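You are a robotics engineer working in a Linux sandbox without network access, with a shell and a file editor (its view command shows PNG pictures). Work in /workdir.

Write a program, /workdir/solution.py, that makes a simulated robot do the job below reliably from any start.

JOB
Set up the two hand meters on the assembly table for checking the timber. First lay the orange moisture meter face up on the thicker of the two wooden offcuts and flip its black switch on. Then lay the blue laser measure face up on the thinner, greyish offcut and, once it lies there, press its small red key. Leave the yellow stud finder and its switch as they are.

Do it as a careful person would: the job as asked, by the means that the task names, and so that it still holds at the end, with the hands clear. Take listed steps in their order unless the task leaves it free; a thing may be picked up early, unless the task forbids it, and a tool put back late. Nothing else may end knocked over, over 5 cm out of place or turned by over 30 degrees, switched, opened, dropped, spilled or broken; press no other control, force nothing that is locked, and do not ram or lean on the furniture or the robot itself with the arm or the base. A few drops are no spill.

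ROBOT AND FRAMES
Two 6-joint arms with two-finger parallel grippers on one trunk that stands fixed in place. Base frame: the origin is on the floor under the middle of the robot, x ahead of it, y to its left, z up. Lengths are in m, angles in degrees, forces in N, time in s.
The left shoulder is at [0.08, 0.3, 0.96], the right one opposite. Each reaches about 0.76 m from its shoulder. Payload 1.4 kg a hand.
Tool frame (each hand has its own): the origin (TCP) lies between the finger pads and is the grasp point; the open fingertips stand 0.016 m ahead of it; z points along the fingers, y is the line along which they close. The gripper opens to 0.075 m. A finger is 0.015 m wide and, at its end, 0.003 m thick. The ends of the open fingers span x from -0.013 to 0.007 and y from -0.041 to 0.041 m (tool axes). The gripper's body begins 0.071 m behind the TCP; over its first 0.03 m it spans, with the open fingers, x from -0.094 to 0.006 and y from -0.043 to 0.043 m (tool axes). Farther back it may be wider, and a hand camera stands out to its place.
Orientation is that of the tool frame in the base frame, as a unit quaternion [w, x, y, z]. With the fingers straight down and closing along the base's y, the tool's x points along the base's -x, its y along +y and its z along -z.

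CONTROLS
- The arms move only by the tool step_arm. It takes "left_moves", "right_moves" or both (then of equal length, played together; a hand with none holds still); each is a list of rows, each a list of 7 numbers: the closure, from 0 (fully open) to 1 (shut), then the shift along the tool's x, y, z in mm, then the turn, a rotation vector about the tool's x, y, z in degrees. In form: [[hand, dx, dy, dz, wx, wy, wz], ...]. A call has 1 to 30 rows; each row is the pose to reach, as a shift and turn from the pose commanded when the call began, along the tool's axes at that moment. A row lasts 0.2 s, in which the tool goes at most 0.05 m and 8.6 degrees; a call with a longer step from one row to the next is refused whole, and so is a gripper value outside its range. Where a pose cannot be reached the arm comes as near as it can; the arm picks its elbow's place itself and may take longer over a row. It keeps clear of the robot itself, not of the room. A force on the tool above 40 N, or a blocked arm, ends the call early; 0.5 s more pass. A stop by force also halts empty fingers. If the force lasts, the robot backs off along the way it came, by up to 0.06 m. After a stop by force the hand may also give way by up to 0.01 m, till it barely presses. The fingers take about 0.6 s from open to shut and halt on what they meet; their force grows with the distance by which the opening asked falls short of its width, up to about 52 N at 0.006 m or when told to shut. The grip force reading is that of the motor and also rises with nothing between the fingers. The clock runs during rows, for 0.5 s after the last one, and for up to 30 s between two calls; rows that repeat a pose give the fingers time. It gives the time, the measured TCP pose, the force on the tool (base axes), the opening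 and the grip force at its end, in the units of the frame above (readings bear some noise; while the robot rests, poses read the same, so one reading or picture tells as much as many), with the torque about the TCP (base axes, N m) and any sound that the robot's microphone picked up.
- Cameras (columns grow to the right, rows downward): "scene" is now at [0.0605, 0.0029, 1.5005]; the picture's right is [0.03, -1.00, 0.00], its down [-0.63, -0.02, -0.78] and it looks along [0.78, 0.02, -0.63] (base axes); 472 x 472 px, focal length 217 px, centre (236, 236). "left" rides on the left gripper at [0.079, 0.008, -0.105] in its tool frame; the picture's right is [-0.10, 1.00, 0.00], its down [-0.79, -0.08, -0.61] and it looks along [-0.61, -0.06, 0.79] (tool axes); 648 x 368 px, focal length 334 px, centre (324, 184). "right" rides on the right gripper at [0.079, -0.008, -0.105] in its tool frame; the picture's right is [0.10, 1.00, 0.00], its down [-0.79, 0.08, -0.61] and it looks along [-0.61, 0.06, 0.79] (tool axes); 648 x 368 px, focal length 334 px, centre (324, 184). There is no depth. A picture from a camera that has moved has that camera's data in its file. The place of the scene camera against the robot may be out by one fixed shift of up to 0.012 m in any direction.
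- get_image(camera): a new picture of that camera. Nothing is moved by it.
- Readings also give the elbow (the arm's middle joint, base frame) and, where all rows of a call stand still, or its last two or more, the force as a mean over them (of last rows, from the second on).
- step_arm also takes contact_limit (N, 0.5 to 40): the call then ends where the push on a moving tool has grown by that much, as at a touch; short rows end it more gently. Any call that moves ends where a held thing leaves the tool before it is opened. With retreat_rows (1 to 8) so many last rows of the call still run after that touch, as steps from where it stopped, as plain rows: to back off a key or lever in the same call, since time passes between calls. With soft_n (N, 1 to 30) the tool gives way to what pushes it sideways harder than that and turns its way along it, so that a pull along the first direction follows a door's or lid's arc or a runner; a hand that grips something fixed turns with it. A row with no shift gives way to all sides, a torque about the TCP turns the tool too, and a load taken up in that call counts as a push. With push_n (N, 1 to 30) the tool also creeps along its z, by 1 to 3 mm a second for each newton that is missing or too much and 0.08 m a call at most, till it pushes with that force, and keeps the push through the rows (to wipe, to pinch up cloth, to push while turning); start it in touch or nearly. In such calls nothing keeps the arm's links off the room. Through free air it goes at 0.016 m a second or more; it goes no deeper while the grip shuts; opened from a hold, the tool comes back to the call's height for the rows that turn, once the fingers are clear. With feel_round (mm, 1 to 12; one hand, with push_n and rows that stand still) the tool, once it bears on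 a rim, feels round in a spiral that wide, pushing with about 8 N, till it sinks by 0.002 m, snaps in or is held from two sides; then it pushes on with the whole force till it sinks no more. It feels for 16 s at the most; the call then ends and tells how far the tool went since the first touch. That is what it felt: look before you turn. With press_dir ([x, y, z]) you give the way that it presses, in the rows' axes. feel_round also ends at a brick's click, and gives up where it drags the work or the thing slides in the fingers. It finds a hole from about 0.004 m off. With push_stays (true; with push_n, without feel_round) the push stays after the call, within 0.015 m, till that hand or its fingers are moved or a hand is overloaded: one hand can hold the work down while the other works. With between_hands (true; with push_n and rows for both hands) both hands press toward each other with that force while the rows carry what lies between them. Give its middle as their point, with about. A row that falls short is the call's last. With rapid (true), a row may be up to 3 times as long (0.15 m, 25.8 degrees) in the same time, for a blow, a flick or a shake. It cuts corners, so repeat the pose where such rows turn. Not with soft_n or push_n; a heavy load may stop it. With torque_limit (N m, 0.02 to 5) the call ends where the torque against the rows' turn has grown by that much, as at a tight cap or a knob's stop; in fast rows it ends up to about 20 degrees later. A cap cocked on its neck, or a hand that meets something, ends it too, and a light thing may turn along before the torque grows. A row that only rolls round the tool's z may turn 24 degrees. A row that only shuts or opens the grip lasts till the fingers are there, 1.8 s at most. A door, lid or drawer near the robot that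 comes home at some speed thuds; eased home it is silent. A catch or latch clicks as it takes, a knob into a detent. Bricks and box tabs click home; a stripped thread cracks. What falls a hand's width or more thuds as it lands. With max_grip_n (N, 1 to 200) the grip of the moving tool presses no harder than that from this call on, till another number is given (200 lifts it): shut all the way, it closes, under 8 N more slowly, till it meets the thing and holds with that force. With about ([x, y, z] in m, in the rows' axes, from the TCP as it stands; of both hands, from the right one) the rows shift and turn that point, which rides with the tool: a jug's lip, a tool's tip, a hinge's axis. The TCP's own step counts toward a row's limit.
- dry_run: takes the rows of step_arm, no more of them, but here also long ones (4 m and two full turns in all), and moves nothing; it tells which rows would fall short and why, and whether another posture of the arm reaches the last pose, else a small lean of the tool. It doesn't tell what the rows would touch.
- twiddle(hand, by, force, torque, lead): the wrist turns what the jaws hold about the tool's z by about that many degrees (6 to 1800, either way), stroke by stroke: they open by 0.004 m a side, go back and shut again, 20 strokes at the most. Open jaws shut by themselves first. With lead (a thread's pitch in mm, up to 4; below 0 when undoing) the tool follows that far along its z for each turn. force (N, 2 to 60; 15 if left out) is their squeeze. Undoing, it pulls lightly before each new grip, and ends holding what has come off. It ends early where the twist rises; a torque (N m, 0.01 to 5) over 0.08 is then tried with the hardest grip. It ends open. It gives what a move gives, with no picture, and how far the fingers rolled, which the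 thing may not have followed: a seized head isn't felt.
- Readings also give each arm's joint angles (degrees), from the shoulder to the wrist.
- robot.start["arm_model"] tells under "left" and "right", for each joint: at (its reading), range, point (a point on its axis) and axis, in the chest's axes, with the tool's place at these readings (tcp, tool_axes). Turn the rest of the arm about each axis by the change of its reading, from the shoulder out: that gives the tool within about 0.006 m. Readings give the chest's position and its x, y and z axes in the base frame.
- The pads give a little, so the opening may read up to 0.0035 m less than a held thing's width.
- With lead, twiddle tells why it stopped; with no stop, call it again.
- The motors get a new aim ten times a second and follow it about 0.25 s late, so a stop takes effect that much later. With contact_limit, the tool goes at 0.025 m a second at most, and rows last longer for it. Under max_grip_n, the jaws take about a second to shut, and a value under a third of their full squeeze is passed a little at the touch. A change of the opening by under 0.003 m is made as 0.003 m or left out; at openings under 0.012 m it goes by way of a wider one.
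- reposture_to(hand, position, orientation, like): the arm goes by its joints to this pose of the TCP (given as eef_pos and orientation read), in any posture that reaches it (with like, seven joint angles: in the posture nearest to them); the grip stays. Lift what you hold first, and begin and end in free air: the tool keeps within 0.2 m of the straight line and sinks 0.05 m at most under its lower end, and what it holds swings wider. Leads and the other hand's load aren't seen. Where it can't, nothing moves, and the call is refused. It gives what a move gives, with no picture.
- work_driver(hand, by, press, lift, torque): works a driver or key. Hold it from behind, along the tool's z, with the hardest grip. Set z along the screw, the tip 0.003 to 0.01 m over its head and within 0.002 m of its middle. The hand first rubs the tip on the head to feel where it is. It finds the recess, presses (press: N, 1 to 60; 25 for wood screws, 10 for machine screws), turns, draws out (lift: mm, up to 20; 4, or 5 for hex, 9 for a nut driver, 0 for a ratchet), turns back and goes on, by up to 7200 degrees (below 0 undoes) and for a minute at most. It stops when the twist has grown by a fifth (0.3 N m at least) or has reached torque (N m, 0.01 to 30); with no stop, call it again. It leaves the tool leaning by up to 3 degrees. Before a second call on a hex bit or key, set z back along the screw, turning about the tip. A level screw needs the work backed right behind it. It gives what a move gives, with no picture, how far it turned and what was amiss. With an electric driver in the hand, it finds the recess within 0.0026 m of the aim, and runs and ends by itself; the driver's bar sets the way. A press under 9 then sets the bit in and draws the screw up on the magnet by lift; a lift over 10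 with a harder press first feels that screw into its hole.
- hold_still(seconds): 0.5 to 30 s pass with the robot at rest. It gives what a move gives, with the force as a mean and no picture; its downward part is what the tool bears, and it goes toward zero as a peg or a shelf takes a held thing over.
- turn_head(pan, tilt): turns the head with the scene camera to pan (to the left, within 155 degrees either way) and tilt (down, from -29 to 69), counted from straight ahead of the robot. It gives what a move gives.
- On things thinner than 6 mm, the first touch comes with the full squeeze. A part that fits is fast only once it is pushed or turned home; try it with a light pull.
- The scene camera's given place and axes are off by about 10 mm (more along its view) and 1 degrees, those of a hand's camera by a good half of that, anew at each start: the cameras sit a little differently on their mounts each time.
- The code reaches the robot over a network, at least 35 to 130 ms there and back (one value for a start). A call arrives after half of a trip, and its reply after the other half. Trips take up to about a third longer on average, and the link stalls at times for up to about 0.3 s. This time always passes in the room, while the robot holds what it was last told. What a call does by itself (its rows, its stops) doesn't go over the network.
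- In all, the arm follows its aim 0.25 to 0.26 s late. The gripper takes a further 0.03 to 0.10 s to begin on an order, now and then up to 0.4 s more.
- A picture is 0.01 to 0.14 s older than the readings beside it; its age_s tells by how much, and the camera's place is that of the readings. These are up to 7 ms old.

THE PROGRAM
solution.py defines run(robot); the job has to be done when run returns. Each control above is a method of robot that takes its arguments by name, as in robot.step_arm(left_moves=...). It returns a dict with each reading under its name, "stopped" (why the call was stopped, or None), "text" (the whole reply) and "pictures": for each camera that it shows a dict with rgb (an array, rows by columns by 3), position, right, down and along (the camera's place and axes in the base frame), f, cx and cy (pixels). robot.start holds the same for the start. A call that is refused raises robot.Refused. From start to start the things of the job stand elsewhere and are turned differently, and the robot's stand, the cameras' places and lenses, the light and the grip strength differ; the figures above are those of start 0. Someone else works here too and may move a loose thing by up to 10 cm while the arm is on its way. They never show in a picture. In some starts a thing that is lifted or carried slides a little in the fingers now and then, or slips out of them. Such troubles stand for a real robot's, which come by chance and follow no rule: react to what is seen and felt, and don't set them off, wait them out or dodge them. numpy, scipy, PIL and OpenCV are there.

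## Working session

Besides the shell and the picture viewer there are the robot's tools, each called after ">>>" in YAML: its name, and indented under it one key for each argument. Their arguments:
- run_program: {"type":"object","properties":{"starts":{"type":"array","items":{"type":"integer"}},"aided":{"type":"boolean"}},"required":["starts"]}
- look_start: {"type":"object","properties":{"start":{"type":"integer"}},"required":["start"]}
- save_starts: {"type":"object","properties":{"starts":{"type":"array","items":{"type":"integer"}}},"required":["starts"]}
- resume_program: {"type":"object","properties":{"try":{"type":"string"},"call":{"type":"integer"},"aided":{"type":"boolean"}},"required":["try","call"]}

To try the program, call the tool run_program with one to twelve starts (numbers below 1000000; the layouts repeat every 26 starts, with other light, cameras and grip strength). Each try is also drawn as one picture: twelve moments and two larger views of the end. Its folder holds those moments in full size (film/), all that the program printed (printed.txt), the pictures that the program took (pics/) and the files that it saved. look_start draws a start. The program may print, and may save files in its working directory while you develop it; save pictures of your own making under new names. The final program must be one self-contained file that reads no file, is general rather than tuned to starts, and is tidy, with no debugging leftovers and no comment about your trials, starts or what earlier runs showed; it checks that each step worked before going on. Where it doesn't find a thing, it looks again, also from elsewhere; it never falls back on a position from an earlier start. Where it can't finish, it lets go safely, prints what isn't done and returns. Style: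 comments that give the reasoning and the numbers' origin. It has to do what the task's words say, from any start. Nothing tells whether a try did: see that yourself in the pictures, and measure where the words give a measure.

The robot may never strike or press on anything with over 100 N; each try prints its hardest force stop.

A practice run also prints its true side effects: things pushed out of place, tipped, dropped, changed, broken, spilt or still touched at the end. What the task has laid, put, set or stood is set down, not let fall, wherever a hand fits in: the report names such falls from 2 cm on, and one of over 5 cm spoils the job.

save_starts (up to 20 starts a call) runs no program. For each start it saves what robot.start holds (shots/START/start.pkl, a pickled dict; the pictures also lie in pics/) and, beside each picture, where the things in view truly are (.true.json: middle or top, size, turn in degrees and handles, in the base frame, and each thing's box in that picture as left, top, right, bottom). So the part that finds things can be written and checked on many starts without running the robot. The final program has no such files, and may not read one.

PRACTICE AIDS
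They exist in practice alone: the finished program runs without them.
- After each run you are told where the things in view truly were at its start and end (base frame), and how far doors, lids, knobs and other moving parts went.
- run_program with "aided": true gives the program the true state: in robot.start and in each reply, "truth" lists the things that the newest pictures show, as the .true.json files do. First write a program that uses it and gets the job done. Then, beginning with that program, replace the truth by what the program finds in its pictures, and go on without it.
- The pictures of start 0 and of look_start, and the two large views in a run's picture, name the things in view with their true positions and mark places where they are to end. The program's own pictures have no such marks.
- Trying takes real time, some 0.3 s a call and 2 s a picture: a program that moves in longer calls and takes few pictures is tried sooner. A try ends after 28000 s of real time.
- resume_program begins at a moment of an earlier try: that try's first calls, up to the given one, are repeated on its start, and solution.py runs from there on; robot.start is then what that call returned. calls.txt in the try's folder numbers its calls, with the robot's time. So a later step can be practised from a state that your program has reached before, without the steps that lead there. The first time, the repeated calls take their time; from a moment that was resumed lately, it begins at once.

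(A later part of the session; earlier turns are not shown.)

```bash
cd /workdir; cat dev/fit0.py; cat dev/t1.py; cat dev/mont.py; cat tab.py; python3 tab.py
```

```text
import numpy as np, cv2, pickle
from scipy.spatial.transform import Rotation as Rot
from scipy.ndimage import map_coordinates
from scipy.optimize import least_squares
np.set_printoptions(precision=4,suppress=True,linewidth=160)
def rbox(size,r,c=(0,0,0),n=5):
    a=np.linspace(0,np.pi/2,n)
    o=np.unique(np.round([[np.cos(e)*np.cos(z),np.cos(e)*np.sin(z),np.sin(e)] for e in a for z in a],6),axis=0)
    h=np.array(size)/2-r
    return np.vstack([(h+r*o)*s for s in [(i,j,k) for i in(-1,1) for j in(-1,1) for k in(-1,1)]])+c
def T(R,p):
    M=np.eye(4);M[:3,:3]=R;M[:3,3]=p;return M
def Rz(a): return Rot.from_euler('z',a,degrees=True).as_matrix()
def camT(p): 
    R=np.c_[p['right'],p['down'],p['along']];return T(Rot.from_matrix(R).as_matrix(),p['position'])
def proj(p,M,P):
    Q=P@M[:3,:3].T+M[:3,3];return Q[:,:2]/Q[:,2:]*p['f']+[p['cx']-.5,p['cy']-.5]
def objT(t):
    n=t['name'];c=np.array(t['centre']);yaw=t['yaw']+(0 if 'offcut' in n else 90)
    R=Rz(yaw)
    if n=='moisture meter': c=c-0.007*R[:,0]
    return T(R,c-[0,0,t['size'][2]/2])
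def outline(p,M,pts,step=6):
    uv=proj(p,M,pts);idx=cv2.convexHull(uv.astype(np.float32),returnPoints=False)[:,0]
    a=uv[idx];b=np.roll(a,-1,0);L=np.linalg.norm(b-a,axis=1)+1e-9;cum=np.r_[0,np.cumsum(L)]
    n=int(np.clip(cum[-1]/step,12,200));s=(np.arange(n)+.5)/n*cum[-1];k=np.searchsorted(cum,s)-1;t=(s-cum[k])/L[k]
    A=pts[idx][k];B=np.roll(pts[idx],-1,0)[k]
    za=A@M[2,:3]+M[2,3];zb=B@M[2,:3]+M[2,3];t=t*za/(t*za+(1-t)*zb)
    P=A+(B-A)*t[:,None];d=(b-a)[k]/L[k,None];N=np.c_[d[:,1],-d[:,0]]
    return P,N
def chroma(rgb):
    f=cv2.GaussianBlur(rgb.astype(np.float32),(0,0),0.8)+12
    return np.log(f[...,0]/f[...,1]),np.log(f[...,1]/f[...,2])
def masks(rgb):
    a,b=chroma(rgb);sg=lambda x:1/(1+np.exp(-x))
    return {'moisture meter':sg((a-.27)/.03)*sg((b-.2)/.05),'laser measure':sg((-a-b-.2)/.05),'stud finder':sg((b-a-.3)/.04)}
def search(img,m,uv,N,rng,sign=1):
    s=np.arange(-rng-4,rng+4.01,.5);X=uv[:,None]+N[:,None]*s[None,:,None]
    Tn=np.c_[-N[:,1],N[:,0]][:,None]
    def samp(im): return sum(cv2.remap(im,*(X+k*Tn).astype(np.float32).transpose(2,0,1).copy(),cv2.INTER_LINEAR,borderMode=cv2.BORDER_REPLICATE) for k in(-1.5,0,1.5))/3
    M=samp(m.astype(np.float32))*sign;I=samp(img)
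    st=sum(np.roll(M,k,1)-np.roll(M,-k,1) for k in(3,4,5,6))/4
    g=np.linalg.norm(np.roll(I,1,1)-np.roll(I,-1,1),axis=2)
    sc=np.clip(st,0,1)*g;sc[:,:8]=0;sc[:,-8:]=0
    j=sc.argmax(1);i=np.arange(len(j));j=np.clip(j,8,len(s)-9)
    w=np.stack([g[i,j+k] for k in range(-2,3)],1);w=np.clip(w-.5*w.max(1,keepdims=True),0,None)+1e-6
    d=s[j]+.5*(w@np.arange(-2,3))/w.sum(1)
    ok=(st[i,j]>.5)&(uv[:,0]>3)&(uv[:,1]>3)&(uv[:,0]<img.shape[1]-4)&(uv[:,1]<img.shape[0]-4)
    return d,ok
def dT(x): return T(Rot.from_rotvec(x[3:6]).as_matrix(),x[:3])
def draw(p,items,s=2):
    im=cv2.resize(p['rgb'],None,fx=s,fy=s,interpolation=cv2.INTER_CUBIC)
    for M,pts in items:
        if (pts@M[2,:3]+M[2,3]).min()<0.01: continue
        uv=(proj(p,M,pts)+.5)*s-.5;h=cv2.convexHull((uv*16).astype(np.int32))
        cv2.polylines(im,[h],True,(0,255,0),1,cv2.LINE_AA,4)
    return im
BODY={'moisture meter':rbox((.12,.048,.028),.0055,(0,0,.014)),'laser measure':rbox((.115,.05,.028),.0055,(0,0,.014)),'stud finder':rbox((.14,.06,.03),.0055,(0,0,.015))}
def fitcam(p,tr,C0=None,names=BODY):
    C=camT(p) if C0 is None else C0;img=p['rgb'].astype(np.float32);mk=masks(p['rgb'])
    O={t['name']:objT(t) for t in tr if t['name'] in names and t['tilt']==0}
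    for rng in (50,40,30,20,12,6,3,3):
        D=[]
        for n in O:
            M=np.linalg.inv(C)@O[n]
            if (BODY[n]@M[2,:3]+M[2,3]).min()<0.01: continue
            P,N=outline(p,M,BODY[n]);uv=proj(p,M,P);d,ok=search(img,mk[n],uv,N,rng)
            D.append(((P@O[n][:3,:3].T+O[n][:3,3])[ok],N[ok],(uv+N*d[:,None])[ok]))
        P,N,U=[np.vstack(x) for x in zip(*D)]
        f=lambda x:((proj(p,np.linalg.inv(C@dT(x)),P)-U)*N).sum(1)
        r=least_squares(lambda x:np.r_[f(x),x[:3]/.05,x[3:]/.1],np.zeros(6),loss='cauchy',f_scale=max(rng/6,.7),x_scale=[.001]*3+[.005]*3);C=C@dT(r.x)
    return C,O,np.median(abs(r.fun)),len(P)
from fit0 import *
import sys
from PIL import Image
L=pickle.load(open(sys.argv[1]+'/log.pkl','rb'));ims=[]
for n,c,r,l in L:
    if c=='scene':continue
    p=r['pictures'][c]
    if sum(t['name'] in BODY for t in r['truth'])<2: continue
    try: C,O,e,k=fitcam(p,r['truth'])
    except Exception as ex: print(n,ex);continue
    C0=camT(p);E=C@np.linalg.inv(C0);q=l[c+'_orientation'];tcp=np.array(l[c+'_eef_pos'])
    print(n.ljust(8),c,tcp,'tcp err',((E@np.r_[tcp,1])[:3]-tcp).round(4)*1000,'cam err',(C-C0)[:3,3].round(4)*1000,'rot',Rot.from_matrix(E[:3,:3]).as_rotvec(degrees=True).round(1),'res %.2f'%e,k)
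    ims.append(draw(p,[(np.linalg.inv(C)@O[n],BODY[n]) for n in O],1)[::-1,::-1])
ims=ims[:12]
while len(ims)%3: ims.append(ims[0]*0)
Image.fromarray(np.vstack([np.hstack(ims[i:i+3]) for i in range(0,len(ims),3)])).save('../z.png')
import sys
from PIL import Image, ImageDraw
def mont(files,out,cols=2,scale=1.0,rot=True):
    ims=[]
    for f in files:
        im=Image.open(f).convert('RGB')
        if rot and im.size[0]==648: im=im.rotate(180)
        im=im.resize((int(im.size[0]*scale),int(im.size[1]*scale)),Image.LANCZOS)
        ImageDraw.Draw(im).text((4,4),'/'.join(f.split('/')[-3:]),fill=(255,255,0));ims.append(im)
    w=max(i.size[0] for i in ims);h=max(i.size[1] for i in ims)
    M=Image.new('RGB',(w*cols,h*((len(ims)+cols-1)//cols)))
    for k,im in enumerate(ims): M.paste(im,((k%cols)*w,(k//cols)*h))
    M.save(out)
if __name__=='__main__':
    mont(sys.argv[3:],'/workdir/z.png',int(sys.argv[1]),float(sys.argv[2]))
import json,pickle,glob
names=set()
for i in range(40):
    t={}
    for c in ['scene','left','right']:
        for x in json.load(open(f'shots/{i}/pics/000_{c}.true.json'))['things']:
            t[x['name']]=x; names.add(x['name'])
    s=pickle.load(open(f'shots/{i}/start.pkl','rb'))
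    o=f'{i:2d} '
    for n in ['moisture meter','stud offcut','laser measure','floor plank offcut','stud finder','smoke detector']:
        x=t.get(n)
        o+=(f"{n[:6]} {x['centre'][0]:.3f} {x['centre'][1]:6.3f} {x['centre'][2]:.3f} {x['yaw']:4.0f} | " if x else f'{n} none | ')
    print(o)
    print('    ',[t[n]['size'] for n in ['moisture meter','stud offcut','laser measure','floor plank offcut','stud finder'] if n in t], s['left_eef_pos'],s['right_eef_pos'],s['head pan, tilt'],s['pictures']['scene']['f'],s['pictures']['left']['f'],s['chest position'])
print(names)
 0 moistu 0.597 -0.010 0.914   62 | stud o 0.580 -0.127 0.919    0 | laser  0.551  0.094 0.914   99 | floor  0.538  0.264 0.910  176 | stud f 0.710  0.063 0.915    0 | smoke  0.610 -0.277 0.918  -90 | 
     [[0.048, 0.134, 0.028], [0.22, 0.089, 0.038], [0.05, 0.115, 0.028], [0.22, 0.089, 0.02], [0.06, 0.14, 0.03]] [0.3067, 0.3001, 0.8849] [0.399, -0.2983, 0.8843] [1.6, 39.1] 217.4 333.8 [-0.0001, 0.0001, 0.96]
 1 moistu 0.540  0.014 0.914 -133 | stud o 0.556 -0.125 0.919  172 | laser  0.511  0.130 0.914  -90 | floor  0.502  0.354 0.910  -91 | stud f 0.662  0.089 0.915 -175 | smoke  0.561 -0.270 0.918  -90 | 
     [[0.048, 0.134, 0.028], [0.22, 0.089, 0.038], [0.05, 0.115, 0.028], [0.22, 0.089, 0.02], [0.06, 0.14, 0.03]] [0.396, 0.3004, 0.8881] [0.3968, -0.2992, 0.8857] [11.6, 46.1] 227.3 333.8 [0.0001, -0.0, 0.9599]
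 2 moistu 0.560 -0.005 0.914  108 | stud o 0.563 -0.136 0.919    8 | laser  0.603  0.151 0.914 -102 | floor  0.658  0.305 0.910  160 | stud f 0.723  0.022 0.915   -3 | smoke  0.610 -0.290 0.918  -90 | 
     [[0.048, 0.134, 0.028], [0.22, 0.089, 0.038], [0.05, 0.115, 0.028], [0.22, 0.089, 0.02], [0.06, 0.14, 0.03]] [0.3964, 0.2972, 0.8859] [0.3973, -0.3023, 0.8844] [13.4, 49.8] 190.8 333.8 [-0.0, 0.0, 0.96]
 3 moistu 0.498 -0.005 0.914   89 | stud o 0.548 -0.118 0.919  178 | laser  0.541  0.144 0.914  -25 | floor  0.602  0.287 0.910 -167 | stud f 0.684  0.113 0.915 -147 | smoke  0.568 -0.270 0.918  -90 | 
     [[0.048, 0.134, 0.028], [0.22, 0.089, 0.038], [0.05, 0.115, 0.028], [0.22, 0.089, 0.02], [0.06, 0.14, 0.03]] [0.3977, 0.3026, 0.8863] [0.3979, -0.3, 0.8854] [2.3, 39.8] 188.4 333.8 [0.0001, 0.0, 0.9601]
 4 moistu 0.539 -0.040 0.914  171 | stud o 0.530 -0.170 0.919    0 | laser  0.501  0.118 0.914 -107 | floor  0.602  0.255 0.910    7 | stud f 0.682 -0.025 0.915 -152 | smoke  0.560 -0.320 0.918  -90 | 
     [[0.048, 0.134, 0.028], [0.22, 0.089, 0.038], [0.05, 0.115, 0.028], [0.22, 0.089, 0.02], [0.06, 0.14, 0.03]] [0.3979, 0.3005, 0.8864] [0.3938, -0.3002, 0.8853] [-0.2, 55.8] 182.5 333.8 [0.0, 0.0002, 0.96]
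 5 moistu 0.627 -0.153 0.914   76 | stud o 0.574 -0.275 0.919  172 | laser  0.523 -0.040 0.914  -68 | floor  0.508  0.136 0.910  -72 | stud f 0.745 -0.165 0.915   -3 | smoke  0.610 -0.472 0.918  -90 | 
     [[0.048, 0.134, 0.028], [0.22, 0.089, 0.038], [0.05, 0.115, 0.028], [0.22, 0.089, 0.02], [0.06, 0.14, 0.03]] [0.3988, 0.3011, 0.8855] [0.3065, -0.3014, 0.8844] [-9.4, 46.3] 199.1 333.8 [-0.0001, -0.0001, 0.96]
 6 moistu 0.518 -0.066 0.914   78 | stud o 0.590 -0.193 0.919    2 | laser  0.536  0.066 0.914 -111 | floor  0.587  0.292 0.910  127 | stud f 0.725 -0.055 0.915  -43 | smoke  0.610 -0.373 0.918  -90 | 
     [[0.048, 0.134, 0.028], [0.22, 0.089, 0.038], [0.05, 0.115, 0.028], [0.22, 0.089, 0.02], [0.06, 0.14, 0.03]] [0.3965, 0.2998, 0.8843] [0.3058, -0.3003, 0.8841] [9.6, 41.9] 205.1 333.8 [-0.0, -0.0, 0.9601]
 7 moistu 0.561  0.084 0.914  -93 | stud o 0.673 -0.054 0.919  165 | laser  0.500  0.189 0.914 -133 | floor  0.675  0.353 0.910 -167 | stud f 0.698  0.149 0.915    4 | smoke  0.610 -0.231 0.918  -90 | 
     [[0.048, 0.134, 0.028], [0.22, 0.089, 0.038], [0.05, 0.115, 0.028], [0.22, 0.089, 0.02], [0.06, 0.14, 0.03]] [0.3939, 0.2987, 0.8879] [0.3981, -0.2993, 0.8853] [12.0, 49.2] 211.3 333.8 [0.0001, 0.0, 0.9598]
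 8 moistu 0.554 -0.025 0.914  129 | stud o 0.554 -0.170 0.919    0 | laser  0.592  0.101 0.914  -74 | floor  0.614  0.240 0.910    2 | stud f 0.725 -0.011 0.915 -166 | smoke  0.584 -0.320 0.918  -90 | 
     [[0.048, 0.134, 0.028], [0.22, 0.089, 0.038], [0.05, 0.115, 0.028], [0.22, 0.089, 0.02], [0.06, 0.14, 0.03]] [0.397, 0.3031, 0.8854] [0.3973, -0.3001, 0.8846] [10.7, 41.1] 197.6 333.8 [0.0001, -0.0, 0.96]
 9 moistu 0.578 -0.063 0.914  -81 | stud o 0.639 -0.192 0.919   -3 | laser  0.594  0.036 0.914   90 | floor  0.687  0.179 0.910  155 | stud f 0.763 -0.049 0.915  -14 | smoke  0.660 -0.357 0.918  -90 | 
     [[0.048, 0.134, 0.028], [0.22, 0.089, 0.038], [0.05, 0.115, 0.028], [0.22, 0.089, 0.02], [0.06, 0.14, 0.03]] [0.397, 0.3006, 0.8856] [0.3983, -0.3034, 0.8843] [5.8, 46.3] 242.0 333.8 [-0.0, -0.0, 0.9598]
10 moistu 0.617  0.050 0.914  -90 | stud o 0.617 -0.050 0.919 -177 | laser  0.614  0.147 0.914 -120 | floor  0.654  0.310 0.910   -4 | stud f 0.757  0.129 0.915  -21 | smoke  0.660 -0.230 0.918  -90 | 
     [[0.048, 0.134, 0.028], [0.22, 0.089, 0.038], [0.05, 0.115, 0.028], [0.22, 0.089, 0.02], [0.06, 0.14, 0.03]] [0.3993, 0.2993, 0.8855] [0.3977, -0.3008, 0.8845] [18.1, 44.8] 233.1 333.8 [0.0, -0.0002, 0.96]
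11 moistu 0.541  0.025 0.914 -102 | stud o 0.567 -0.117 0.919 -170 | laser  0.563  0.159 0.914   80 | floor  0.642  0.325 0.910  179 | stud f 0.699  0.116 0.915 -151 | smoke  0.610 -0.288 0.918  -90 | 
     [[0.048, 0.134, 0.028], [0.22, 0.089, 0.038], [0.05, 0.115, 0.028], [0.22, 0.089, 0.02], [0.06, 0.14, 0.03]] [0.3974, 0.3031, 0.8866] [0.3977, -0.3, 0.8848] [13.3, 43.6] 184.3 333.8 [-0.0, -0.0002, 0.9601]
12 moistu 0.559 -0.115 0.914   87 | stud o 0.650 -0.246 0.919    3 | laser  0.627 -0.005 0.914  128 | floor  0.601  0.184 0.910  -33 | stud f 0.771 -0.067 0.915   90 | smoke  0.660 -0.398 0.918  -90 | 
     [[0.048, 0.134, 0.028], [0.22, 0.089, 0.038], [0.05, 0.115, 0.028], [0.22, 0.089, 0.02], [0.06, 0.14, 0.03]] [0.3979, 0.3012, 0.8856] [0.3981, -0.2973, 0.8841] [8.2, 53.8] 176.1 333.8 [-0.0001, -0.0, 0.9599]
13 moistu 0.510  0.096 0.914   53 | stud o 0.551 -0.060 0.919 -173 | laser  0.469  0.245 0.914  178 | floor  0.658  0.354 0.910 -175 | stud f 0.704  0.139 0.915 -168 | smoke  0.610 -0.218 0.918  -90 | 
     [[0.048, 0.134, 0.028], [0.22, 0.089, 0.038], [0.05, 0.115, 0.028], [0.22, 0.089, 0.02], [0.06, 0.14, 0.03]] [0.3052, 0.3003, 0.8864] [0.3983, -0.2997, 0.8855] [14.1, 42.9] 226.6 333.8 [-0.0, -0.0003, 0.9599]
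14 moistu 0.617  0.046 0.914  -90 | stud o 0.676 -0.068 0.919    0 | laser  0.559  0.139 0.914  130 | floor  0.650  0.328 0.910 -159 | stud f 0.733  0.190 0.915  -82 | smoke  0.660 -0.234 0.918  -90 | 
     [[0.048, 0.134, 0.028], [0.22, 0.089, 0.038], [0.05, 0.115, 0.028], [0.22, 0.089, 0.02], [0.06, 0.14, 0.03]] [0.3974, 0.3015, 0.8855] [0.3977, -0.3007, 0.8845] [7.7, 50.8] 232.6 333.8 [0.0, -0.0001, 0.9601]
15 moistu 0.639  0.038 0.914  108 | stud o 0.630 -0.075 0.919    0 | laser  0.570  0.217 0.914   92 | floor  0.683  0.356 0.910  174 | stud f 0.748  0.181 0.915 -157 | smoke  0.660 -0.225 0.918  -90 | 
     [[0.048, 0.134, 0.028], [0.22, 0.089, 0.038], [0.05, 0.115, 0.028], [0.22, 0.089, 0.02], [0.06, 0.14, 0.03]] [0.3969, 0.2983, 0.8866] [0.3976, -0.3025, 0.8841] [2.4, 42.3] 241.9 333.8 [-0.0001, -0.0001, 0.9601]
16 moistu 0.567  0.073 0.914  -90 | stud o 0.663 -0.033 0.919  177 | laser  0.559  0.152 0.914  -75 | floor  0.577  0.290 0.910 -169 | stud f 0.690  0.136 0.915  174 | smoke  0.610 -0.207 0.918  -90 | 
     [[0.048, 0.134, 0.028], [0.22, 0.089, 0.038], [0.05, 0.115, 0.028], [0.22, 0.089, 0.02], [0.06, 0.14, 0.03]] [0.3975, 0.3001, 0.8843] [0.3965, -0.3008, 0.8842] [19.6, 42.5] 200.8 333.8 [-0.0001, 0.0001, 0.9598]
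17 moistu 0.491  0.026 0.914    0 | stud o 0.569 -0.126 0.919  177 | laser  0.509  0.139 0.914  -82 | floor  0.569  0.280 0.910 -150 | stud f 0.652  0.044 0.915   31 | smoke  0.610 -0.269 0.918  -90 | 
     [[0.048, 0.134, 0.028], [0.22, 0.089, 0.038], [0.05, 0.115, 0.028], [0.22, 0.089, 0.02], [0.06, 0.14, 0.03]] [0.3068, 0.3003, 0.8849] [0.3975, -0.2989, 0.8846] [14.8, 56.9] 226.6 333.8 [0.0002, -0.0001, 0.96]
18 moistu 0.527  0.078 0.914   93 | stud o 0.580 -0.043 0.919    0 | laser  0.545  0.184 0.914 -120 | floor  0.540  0.335 0.910  164 | stud f 0.725  0.203 0.915  -11 | smoke  0.610 -0.193 0.918  -90 | 
     [[0.048, 0.134, 0.028], [0.22, 0.089, 0.038], [0.05, 0.115, 0.028], [0.22, 0.089, 0.02], [0.06, 0.14, 0.03]] [0.3063, 0.2993, 0.8853] [0.3974, -0.3002, 0.8843] [10.8, 51.8] 207.9 333.8 [-0.0, -0.0, 0.9601]
19 moistu 0.567  0.047 0.914  -90 | stud o 0.584 -0.055 0.919   -4 | laser  0.525  0.144 0.914  122 | floor  0.639  0.288 0.910   -4 | stud f 0.793  0.183 0.915   88 | smoke  0.610 -0.233 0.918  -90 | 
     [[0.048, 0.134, 0.028], [0.22, 0.089, 0.038], [0.05, 0.115, 0.028], [0.22, 0.089, 0.02], [0.06, 0.14, 0.03]] [0.3936, 0.2981, 0.8908] [0.3976, -0.3031, 0.8844] [14.7, 54.9] 189.6 333.8 [-0.0001, -0.0, 0.9602]
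20 moistu 0.554  0.077 0.914   69 | stud o 0.621 -0.067 0.919   16 | laser  0.513  0.213 0.914   96 | floor  0.591  0.343 0.910    5 | stud f 0.704  0.143 0.915  157 | smoke  0.610 -0.238 0.918  -90 | 
     [[0.048, 0.134, 0.028], [0.22, 0.089, 0.038], [0.05, 0.115, 0.028], [0.22, 0.089, 0.02], [0.06, 0.14, 0.03]] [0.3941, 0.2986, 0.891] [0.3982, -0.3001, 0.885] [14.2, 38.0] 199.5 333.8 [-0.0, 0.0, 0.96]
21 moistu 0.528 -0.035 0.914 -138 | stud o 0.547 -0.189 0.919  179 | laser  0.520  0.090 0.914  110 | floor  0.646  0.221 0.910 -180 | stud f 0.692  0.051 0.915  -29 | smoke  0.610 -0.328 0.918  -90 | 
     [[0.048, 0.134, 0.028], [0.22, 0.089, 0.038], [0.05, 0.115, 0.028], [0.22, 0.089, 0.02], [0.06, 0.14, 0.03]] [0.3971, 0.3007, 0.8865] [0.3984, -0.3028, 0.8859] [-5.3, 53.7] 215.9 333.8 [0.0003, 0.0, 0.96]
22 moistu 0.594  0.028 0.914  -55 | stud o 0.580 -0.101 0.919    0 | laser  0.507  0.132 0.914  -80 | floor  0.691  0.293 0.910 -143 | stud f 0.729  0.063 0.915 -179 | smoke  0.610 -0.251 0.918  -90 | 
     [[0.048, 0.134, 0.028], [0.22, 0.089, 0.038], [0.05, 0.115, 0.028], [0.22, 0.089, 0.02], [0.06, 0.14, 0.03]] [0.3941, 0.3015, 0.8875] [0.3997, -0.2996, 0.8847] [2.5, 47.0] 232.0 333.8 [0.0002, 0.0, 0.9602]
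23 moistu 0.570  0.024 0.914 -135 | stud o 0.531 -0.109 0.919  177 | laser  0.578  0.172 0.914  -64 | floor  0.585  0.313 0.910 -170 | stud f 0.702 -0.036 0.915  171 | smoke  0.610 -0.262 0.918  -90 | 
     [[0.048, 0.134, 0.028], [0.22, 0.089, 0.038], [0.05, 0.115, 0.028], [0.22, 0.089, 0.02], [0.06, 0.14, 0.03]] [0.3983, 0.2999, 0.8862] [0.3967, -0.3003, 0.8851] [5.6, 46.8] 238.3 333.8 [0.0, -0.0, 0.9599]
24 moistu 0.573  0.022 0.914  -83 | stud o 0.580 -0.077 0.919    0 | laser  0.607  0.151 0.914  -44 | floor  0.592  0.387 0.910   -7 | stud f 0.710  0.113 0.915    0 | smoke  0.610 -0.227 0.918  -90 | 
     [[0.048, 0.134, 0.028], [0.22, 0.089, 0.038], [0.05, 0.115, 0.028], [0.22, 0.089, 0.02], [0.06, 0.14, 0.03]] [0.3976, 0.2997, 0.8848] [0.3967, -0.3031, 0.8843] [10.2, 46.9] 205.3 333.8 [-0.0, 0.0001, 0.9599]
25 moistu 0.555 -0.021 0.914 -100 | stud o 0.596 -0.144 0.919    2 | laser  0.508  0.090 0.914   58 | floor  0.569  0.257 0.910    3 | stud f 0.702  0.068 0.915 -156 | smoke  0.610 -0.302 0.918  -90 | 
     [[0.048, 0.134, 0.028], [0.22, 0.089, 0.038], [0.05, 0.115, 0.028], [0.22, 0.089, 0.02], [0.06, 0.14, 0.03]] [0.3982, 0.297, 0.886] [0.3982, -0.3007, 0.8845] [10.6, 50.7] 199.0 333.8 [0.0001, 0.0, 0.9599]
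26 moistu 0.597 -0.010 0.914   62 | stud o 0.580 -0.127 0.919    0 | laser  0.551  0.094 0.914   99 | floor  0.538  0.264 0.910  176 | stud f 0.710  0.063 0.915    0 | smoke  0.610 -0.277 0.918  -90 | 
     [[0.048, 0.134, 0.028], [0.22, 0.089, 0.038], [0.05, 0.115, 0.028], [0.22, 0.089, 0.02], [0.06, 0.14, 0.03]] [0.3066, 0.2988, 0.8847] [0.3987, -0.3031, 0.8844] [3.9, 40.9] 206.7 333.8 [0.0, -0.0001, 0.96]
27 moistu 0.540  0.014 0.914 -133 | stud o 0.556 -0.125 0.919  172 | laser  0.511  0.130 0.914  -90 | floor  0.502  0.354 0.910  -91 | stud f 0.662  0.089 0.915 -175 | smoke  0.561 -0.270 0.918  -90 | 
     [[0.048, 0.134, 0.028], [0.22, 0.089, 0.038], [0.05, 0.115, 0.028], [0.22, 0.089, 0.02], [0.06, 0.14, 0.03]] [0.3958, 0.3003, 0.8882] [0.3968, -0.2993, 0.8859] [14.2, 52.4] 228.6 333.8 [0.0, -0.0, 0.96]
28 moistu 0.560 -0.005 0.914  108 | stud o 0.563 -0.136 0.919    8 | laser  0.603  0.151 0.914 -102 | floor  0.658  0.305 0.910  160 | stud f 0.723  0.022 0.915   -3 | smoke  0.610 -0.290 0.918  -90 | 
     [[0.048, 0.134, 0.028], [0.22, 0.089, 0.038], [0.05, 0.115, 0.028], [0.22, 0.089, 0.02], [0.06, 0.14, 0.03]] [0.397, 0.299, 0.8861] [0.397, -0.2998, 0.8844] [5.5, 48.7] 179.8 333.8 [0.0, 0.0001, 0.9602]
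29 moistu 0.498 -0.005 0.914   89 | stud o 0.548 -0.118 0.919  178 | laser  0.541  0.144 0.914  -25 | floor  0.602  0.287 0.910 -167 | stud f 0.684  0.113 0.915 -147 | smoke  0.568 -0.270 0.918  -90 | 
     [[0.048, 0.134, 0.028], [0.22, 0.089, 0.038], [0.05, 0.115, 0.028], [0.22, 0.089, 0.02], [0.06, 0.14, 0.03]] [0.3974, 0.2998, 0.8856] [0.3979, -0.3, 0.8854] [11.6, 47.3] 201.7 333.8 [0.0002, -0.0, 0.96]
30 moistu 0.539 -0.040 0.914  171 | stud o 0.530 -0.170 0.919    0 | laser  0.501  0.118 0.914 -107 | floor  0.602  0.255 0.910    7 | stud f 0.682 -0.025 0.915 -152 | smoke  0.560 -0.320 0.918  -90 | 
     [[0.048, 0.134, 0.028], [0.22, 0.089, 0.038], [0.05, 0.115, 0.028], [0.22, 0.089, 0.02], [0.06, 0.14, 0.03]] [0.3983, 0.3, 0.8864] [0.3968, -0.2992, 0.8855] [-2.5, 42.4] 204.5 333.8 [-0.0001, -0.0, 0.96]
31 moistu 0.627 -0.153 0.914   76 | stud o 0.574 -0.275 0.919  172 | laser  0.523 -0.040 0.914  -68 | floor  0.508  0.136 0.910  -72 | stud f 0.745 -0.165 0.915   -3 | smoke  0.610 -0.472 0.918  -90 | 
     [[0.048, 0.134, 0.028], [0.22, 0.089, 0.038], [0.05, 0.115, 0.028], [0.22, 0.089, 0.02], [0.06, 0.14, 0.03]] [0.3988, 0.3036, 0.8853] [0.3065, -0.3022, 0.8845] [-7.0, 47.0] 236.7 333.8 [-0.0, 0.0001, 0.9602]
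32 moistu 0.518 -0.066 0.914   78 | stud o 0.590 -0.193 0.919    2 | laser  0.536  0.066 0.914 -111 | floor  0.587  0.292 0.910  127 | stud f 0.725 -0.055 0.915  -43 | smoke  0.610 -0.373 0.918  -90 | 
     [[0.048, 0.134, 0.028], [0.22, 0.089, 0.038], [0.05, 0.115, 0.028], [0.22, 0.089, 0.02], [0.06, 0.14, 0.03]] [0.3965, 0.3026, 0.8853] [0.306, -0.302, 0.8846] [9.4, 39.5] 212.3 333.8 [-0.0001, -0.0002, 0.9599]
33 moistu 0.561  0.084 0.914  -93 | stud o 0.673 -0.054 0.919  165 | laser  0.500  0.189 0.914 -133 | floor  0.675  0.353 0.910 -167 | stud f 0.698  0.149 0.915    4 | smoke  0.610 -0.231 0.918  -90 | 
     [[0.048, 0.134, 0.028], [0.22, 0.089, 0.038], [0.05, 0.115, 0.028], [0.22, 0.089, 0.02], [0.06, 0.14, 0.03]] [0.3947, 0.2998, 0.889] [0.3981, -0.2997, 0.8845] [4.4, 51.6] 207.5 333.8 [-0.0, 0.0001, 0.9601]
34 moistu 0.554 -0.025 0.914  129 | stud o 0.554 -0.170 0.919    0 | laser  0.592  0.101 0.914  -74 | floor  0.614  0.240 0.910    2 | stud f 0.725 -0.011 0.915 -166 | smoke  0.584 -0.320 0.918  -90 | 
     [[0.048, 0.134, 0.028], [0.22, 0.089, 0.038], [0.05, 0.115, 0.028], [0.22, 0.089, 0.02], [0.06, 0.14, 0.03]] [0.3969, 0.3012, 0.8845] [0.3969, -0.3027, 0.8844] [-6.1, 52.9] 180.1 333.8 [0.0, -0.0, 0.9601]
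35 moistu 0.578 -0.063 0.914  -81 | stud o 0.639 -0.192 0.919   -3 | laser  0.594  0.036 0.914   90 | floor  0.687  0.179 0.910  155 | stud f 0.763 -0.049 0.915  -14 | smoke  0.660 -0.357 0.918  -90 | 
     [[0.048, 0.134, 0.028], [0.22, 0.089, 0.038], [0.05, 0.115, 0.028], [0.22, 0.089, 0.02], [0.06, 0.14, 0.03]] [0.3972, 0.2999, 0.8857] [0.3983, -0.3031, 0.8843] [7.6, 36.5] 188.0 333.8 [-0.0001, -0.0, 0.9599]
36 moistu 0.617  0.050 0.914  -90 | stud o 0.617 -0.050 0.919 -177 | laser  0.614  0.147 0.914 -120 | floor  0.654  0.310 0.910   -4 | stud f 0.757  0.129 0.915  -21 | smoke  0.660 -0.230 0.918  -90 | 
     [[0.048, 0.134, 0.028], [0.22, 0.089, 0.038], [0.05, 0.115, 0.028], [0.22, 0.089, 0.02], [0.06, 0.14, 0.03]] [0.3987, 0.2995, 0.8847] [0.3978, -0.2989, 0.884] [6.1, 55.4] 243.4 333.8 [-0.0, 0.0002, 0.9598]
37 moistu 0.541  0.025 0.914 -102 | stud o 0.567 -0.117 0.919 -170 | laser  0.563  0.159 0.914   80 | floor  0.642  0.325 0.910  179 | stud f 0.699  0.116 0.915 -151 | smoke  0.610 -0.288 0.918  -90 | 
     [[0.048, 0.134, 0.028], [0.22, 0.089, 0.038], [0.05, 0.115, 0.028], [0.22, 0.089, 0.02], [0.06, 0.14, 0.03]] [0.3979, 0.2981, 0.8863] [0.3974, -0.3031, 0.8843] [6.0, 52.9] 228.3 333.8 [-0.0001, 0.0002, 0.96]
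38 moistu 0.559 -0.115 0.914   87 | stud o 0.650 -0.246 0.919    3 | laser  0.627 -0.005 0.914  128 | floor  0.601  0.184 0.910  -33 | stud f 0.771 -0.067 0.915   90 | smoke  0.660 -0.398 0.918  -90 | 
     [[0.048, 0.134, 0.028], [0.22, 0.089, 0.038], [0.05, 0.115, 0.028], [0.22, 0.089, 0.02], [0.06, 0.14, 0.03]] [0.3978, 0.2995, 0.8857] [0.3979, -0.3008, 0.8847] [-5.5, 40.8] 190.8 333.8 [0.0001, -0.0, 0.96]
39 moistu 0.510  0.096 0.914   53 | stud o 0.551 -0.060 0.919 -173 | laser  0.469  0.245 0.914  178 | floor  0.658  0.354 0.910 -175 | stud f 0.704  0.139 0.915 -168 | smoke  0.610 -0.218 0.918  -90 | 
     [[0.048, 0.134, 0.028], [0.22, 0.089, 0.038], [0.05, 0.115, 0.028], [0.22, 0.089, 0.02], [0.06, 0.14, 0.03]] [0.3059, 0.2976, 0.8853] [0.3977, -0.3033, 0.8849] [3.8, 41.3] 185.7 333.8 [-0.0001, 0.0, 0.9598]
{'wire nut', 'floor plank offcut', 'stud offcut', 'moisture meter switch', 'wood dowel', 'smoke detector test button', 'laser measure', 'dust cloth', 'tag printer print button', 'batteries drawer', 'moisture meter', 'stud finder switch', 'stud finder', 'smoke detector', 'smoke detector battery cover', 'magnetic catch', 'dry cell', 'nine volt battery', 'work gloves'}
```

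```bash
cd /workdir; ls runs/007_start101/pics | grep png; python3 dev/mont.py 3 1.0 $(ls runs/007_start101/pics/*.png | head -15)
```

```text
000_left.png
000_right.png
000_scene.png
007_scene.png
010_right.png
012_right.png
015_right.png
017_right.png
019_right.png
025_left.png
028_left.png
030_left.png
032_left.png
035_left.png
038_scene.png
```

View /workdir/z.png

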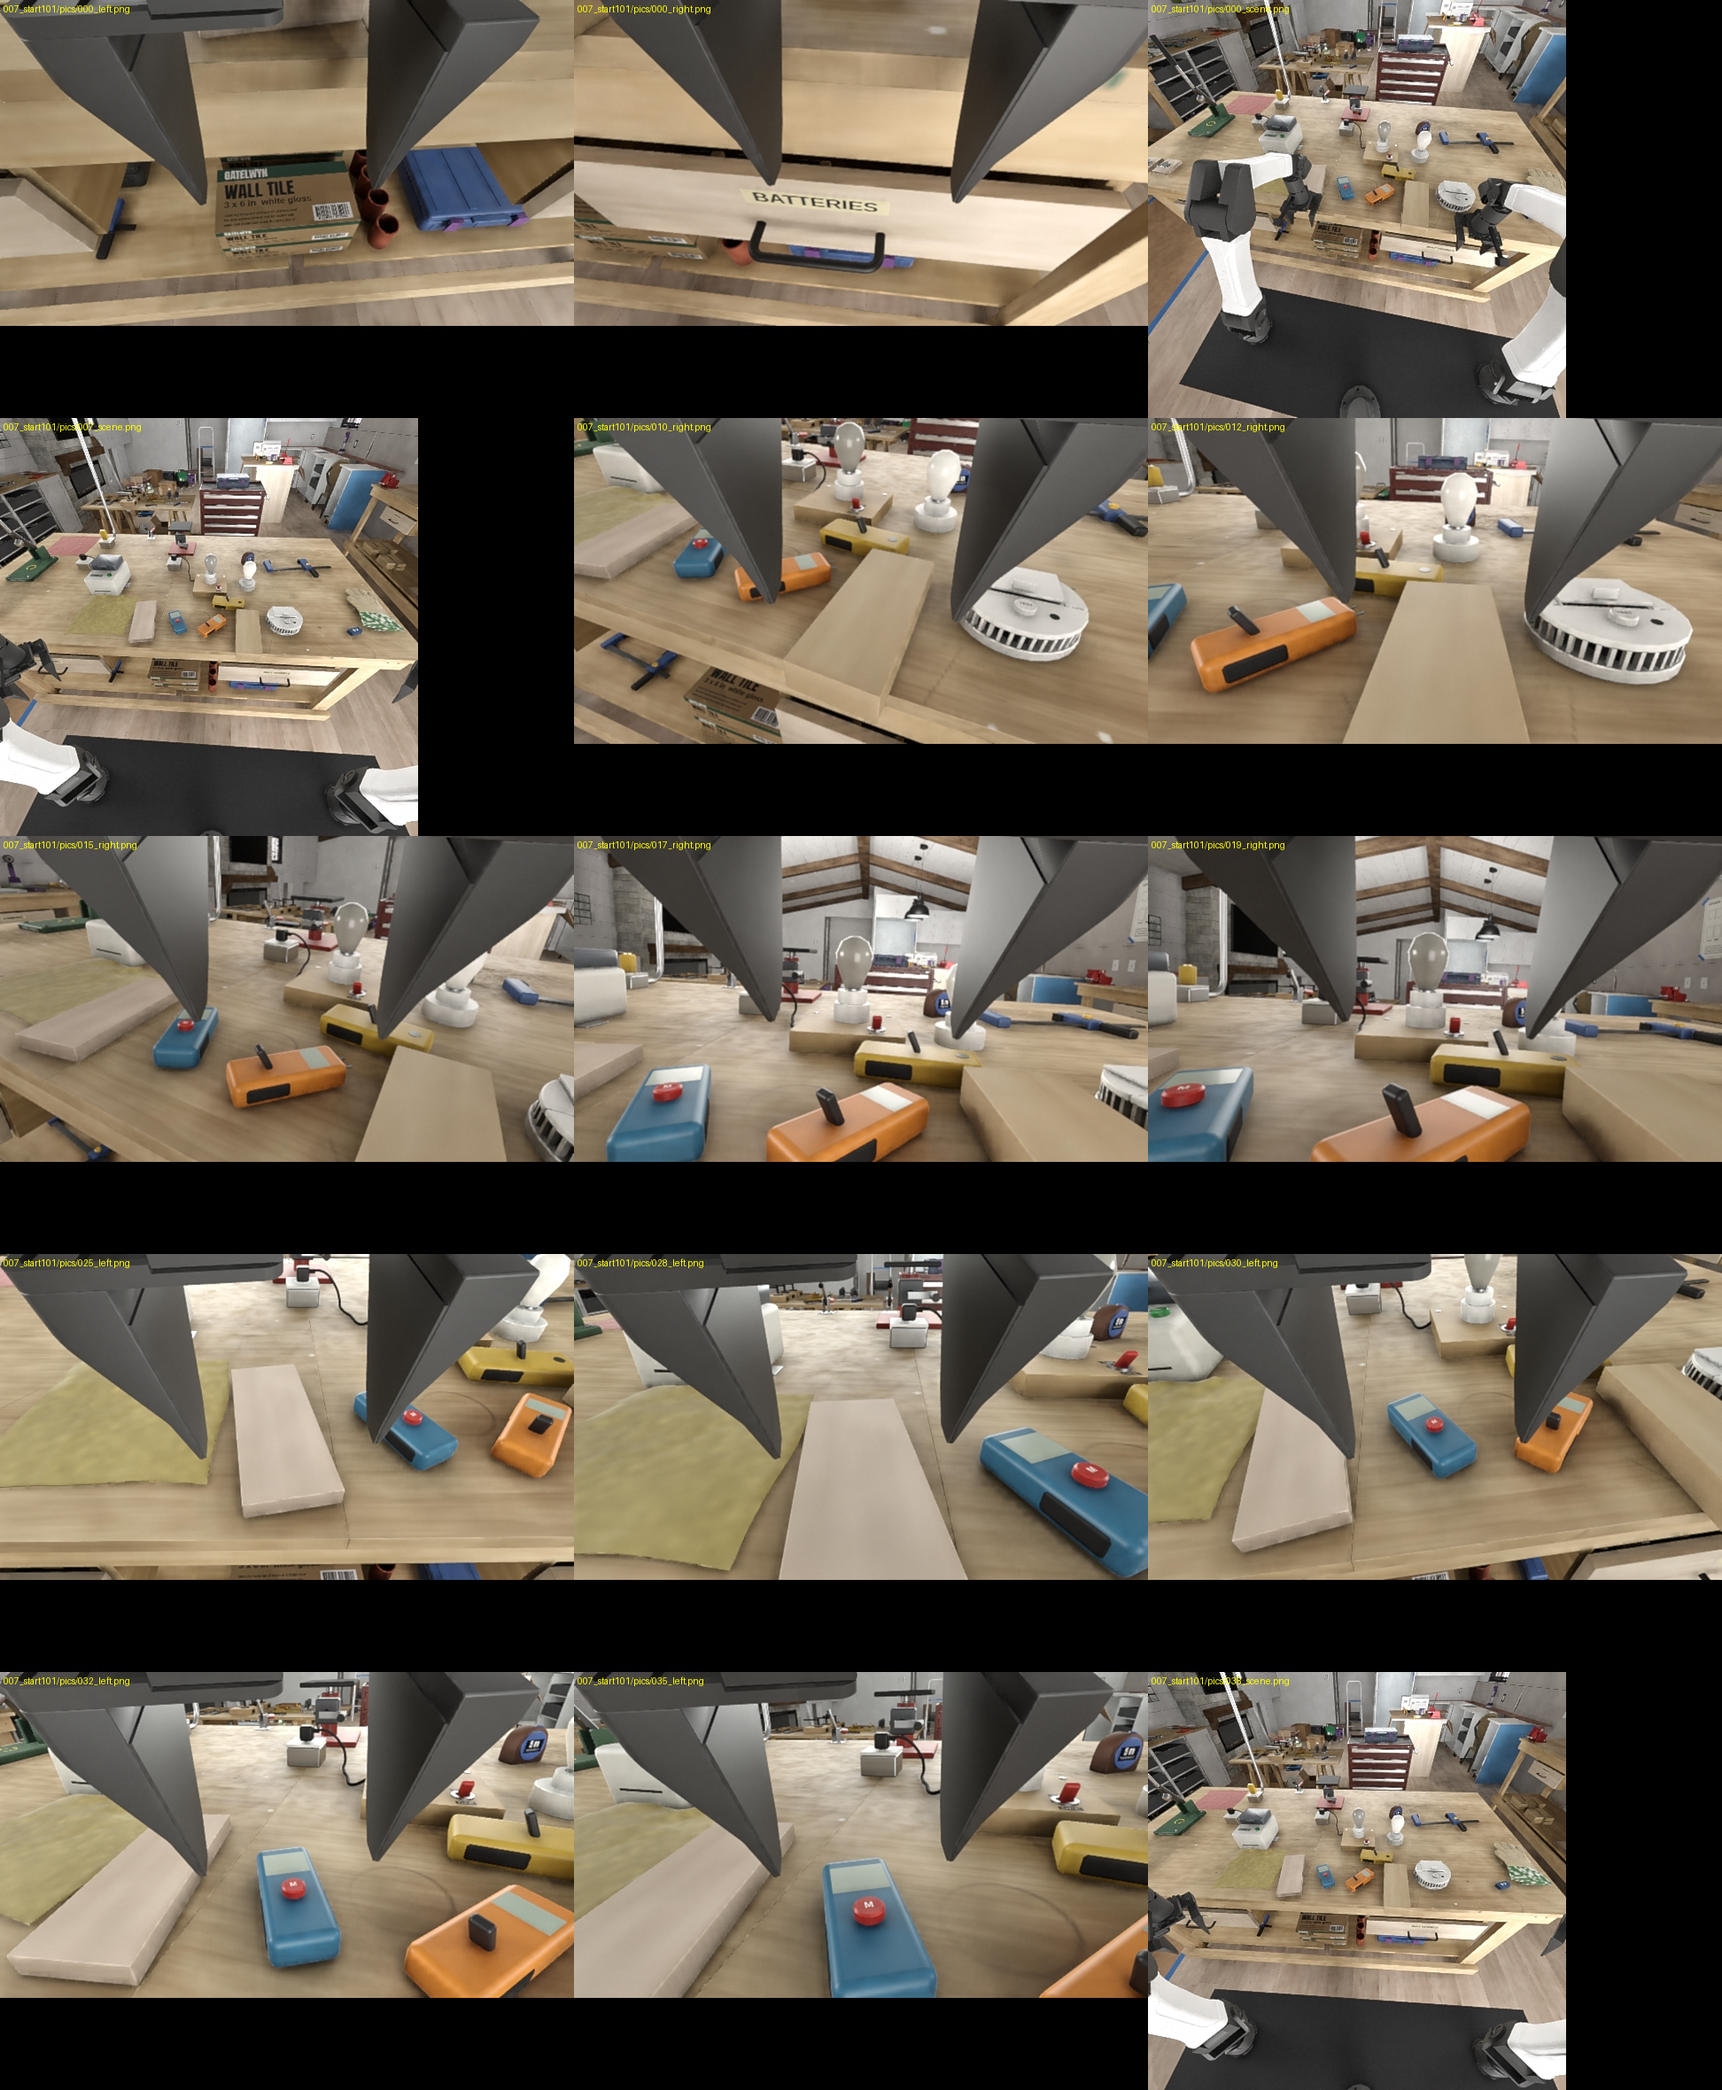

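```bash
cd /workdir; cat dev/t3.py; cat dev/t4.py; ls runs/005_start9/pics | grep png | tr '\n' ' '; python3 - <<'E'
import pickle
L=pickle.load(open('runs/007_start101/log.pkl','rb'))
for n,c,r,l in L[:1]+L[4:5]:
    p=r['pictures'][c];print(n,c,{k:v for k,v in p.items() if k!='rgb'})
    for t in r['truth']:
        if 'meter' in t['name'] or 'laser' in t['name']: print(t)
E
```

```text
from fit0 import *
from PIL import Image
# hand-traced outline in the left camera (runs/004 pic 022), pixel-centre coordinates
A=np.array([(100,300),(125,265),(150,225),(170,184),(176,177),(186,177),(190,182),(197,210),(204,240),(205,300)])/3+[190,90]-.5
B=np.array([(870,298),(800,245),(765,208),(730,163),(705,135),(697,130),(688,132),(684,142),(680,195),(690,300)])/3+[190,90]-.5
def dense(P,n=40):
    L=np.r_[0,np.cumsum(np.linalg.norm(np.diff(P,axis=0),axis=1))];s=(np.arange(n)+.5)/n*L[-1]
    X=np.c_[np.interp(s,L,P[:,0]),np.interp(s,L,P[:,1])];d=np.diff(P,axis=0)[np.searchsorted(L,s)-1];d/=np.linalg.norm(d,axis=1)[:,None]
    return X,np.c_[d[:,1],-d[:,0]]
def match(rgb,P,R=45):
    f=cv2.GaussianBlur(np.log(rgb.astype(np.float32)+15),(0,0),.8);gx=cv2.Sobel(f,-1,1,0)/8;gy=cv2.Sobel(f,-1,0,1)/8
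    S=0
    for x,n in zip(*dense(P)):
        a=cv2.getRectSubPix(gx,(2*R+1,)*2,tuple(x));b=cv2.getRectSubPix(gy,(2*R+1,)*2,tuple(x))
        g=np.linalg.norm(a*n[0]+b*n[1],axis=2);t=np.linalg.norm(a*n[1]-b*n[0],axis=2)
        S=S+np.tanh(np.clip(g-t,0,None)/.15)
    S=cv2.GaussianBlur(S,(0,0),.7);j,i=np.unravel_index(S.argmax(),S.shape)
    return np.array([i-R,j-R]),S.max()/40
res={'left':[],'right':[]};crops=[]
for i in range(40):
    s=pickle.load(open(f'../shots/{i}/start.pkl','rb'))
    for h in res:
        p=s['pictures'][h];rgb=p['rgb'] if h=='left' else np.ascontiguousarray(p['rgb'][:,::-1])
        (a,sa),(b,sb)=match(rgb,A),match(rgb,B);res[h].append(np.r_[a,b,sa,sb])
        crops.append(np.hstack([cv2.getRectSubPix(rgb,(100,100),(250.+a[0]-10,149.+a[1]+35)),cv2.getRectSubPix(rgb,(100,100),(422.+b[0]+10,133.+b[1]+35))]))
for h in res:
    r=np.array(res[h]);print(h,r.mean(0),r.std(0),r.min(0),r.max(0),'sep',(r[:,2]-r[:,0]).mean(),(r[:,2]-r[:,0]).std(),(r[:,3]-r[:,1]).std())
m=np.mean(crops,0).astype(np.uint8);m=cv2.resize((m*1.8).clip(0,255).astype(np.uint8),None,fx=8,fy=8,interpolation=cv2.INTER_CUBIC)
G=np.vstack([np.hstack(crops[k*8:k*8+8]) for k in range(10)])
Image.fromarray(np.vstack([m,G])).save('../z.png')
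from fit0 import *
Rc=np.array([[-0.098,0.9952,0.0],[-0.7872,-0.0772,-0.612],[-0.609,-0.0603,0.7908]]).T;t=np.array([.0793,.008,-.1048])
def ray(px,py,c,x0):
    u=(px-x0+.5)/8-.5-49.5+c[0];v=(py+.5)/8-.5-49.5+c[1]
    return Rc@np.array([(u-323.5)/333.8,(v-183.5)/333.8,1])
for c,x0,sg,inner,outer in [((427.4,173.5),800,1,[(1088,126),(1074,290),(1100,550),(1133,800)],[(1128,117),(1250,262),(1380,415),(1480,500),(1600,595)]),
   ((219.5,184.7),0,-1,[(503,172),(550,330),(558,560),(560,800)],[(458,168),(330,335),(200,520),(100,620),(0,705)])]:
    for p in inner: d=ray(*p,c,x0);print('in ',(t+d*(sg*.0375-t[1])/d[1])*1000)
    for p in outer: d=ray(*p,c,x0);print('out',(t+d*(.007-t[0])/d[0])*1000)
000_left.png 000_right.png 000_scene.png 007_scene.png 010_right.png 013_right.png 016_right.png 018_right.png 021_right.png 025_right.png 036_right.png 039_right.png 041_right.png 044_right.png 049_right.png 052_right.png 054_right.png 056_right.png 058_right.png 060_right.png 063_right.png 065_right.png 067_right.png 070_right.png 071_scene.png clear scene {'position': array([0.0507, 0.0051, 1.4846]), 'right': array([ 0.0523, -0.9986,  0.    ]), 'down': array([-0.7434, -0.0389, -0.6677]), 'along': array([ 0.6668,  0.0349, -0.7444]), 'f': 214.1, 'cx': 236.0, 'cy': 236.0, 'age_s': 0.026}
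{'name': 'moisture meter', 'centre': [0.57, 0.024, 0.914], 'size': [0.048, 0.134, 0.028], 'yaw': -135.0, 'tilt': 0, 'foot_top_z': [0.9, 0.928]}
{'name': 'laser measure', 'centre': [0.578, 0.172, 0.914], 'size': [0.05, 0.115, 0.028], 'yaw': -64.0, 'tilt': 0, 'foot_top_z': [0.9, 0.928]}
moisture meter right {'position': array([0.3583, 0.0213, 1.0449]), 'right': array([-0.0353,  0.9973, -0.0645]), 'down': array([0.1852, 0.0699, 0.9802]), 'along': array([ 0.982 ,  0.0227, -0.1872]), 'f': 333.8, 'cx': 324.0, 'cy': 184.0, 'age_s': 0.046}
{'name': 'moisture meter', 'centre': [0.57, 0.024, 0.914], 'size': [0.048, 0.134, 0.028], 'yaw': -135.0, 'tilt': 0, 'foot_top_z': [0.9, 0.928]}
{'name': 'moisture meter switch', 'centre': [0.547, 0.047, 0.939], 'handles': [[0.545, 0.049, 0.946]], 'moves': 'turns', 'axis': [0.7, 0.71, 0.0], 'pivot': [0.551, 0.043, 0.928], 'now': -0.0, 'shut_open': [0.0, 50.0]}
{'name': 'laser measure', 'centre': [0.578, 0.172, 0.914], 'size': [0.05, 0.115, 0.028], 'yaw': -64.0, 'tilt': 0, 'foot_top_z': [0.9, 0.928]}
{'name': 'laser measure m button', 'centre': [0.567, 0.167, 0.932], 'handles': [[0.567, 0.167, 0.936]], 'moves': 'slides', 'axis': [0.0, 0.0, -1.0], 'now': -0.0, 'shut_open': [0.0, 0.004]}
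```

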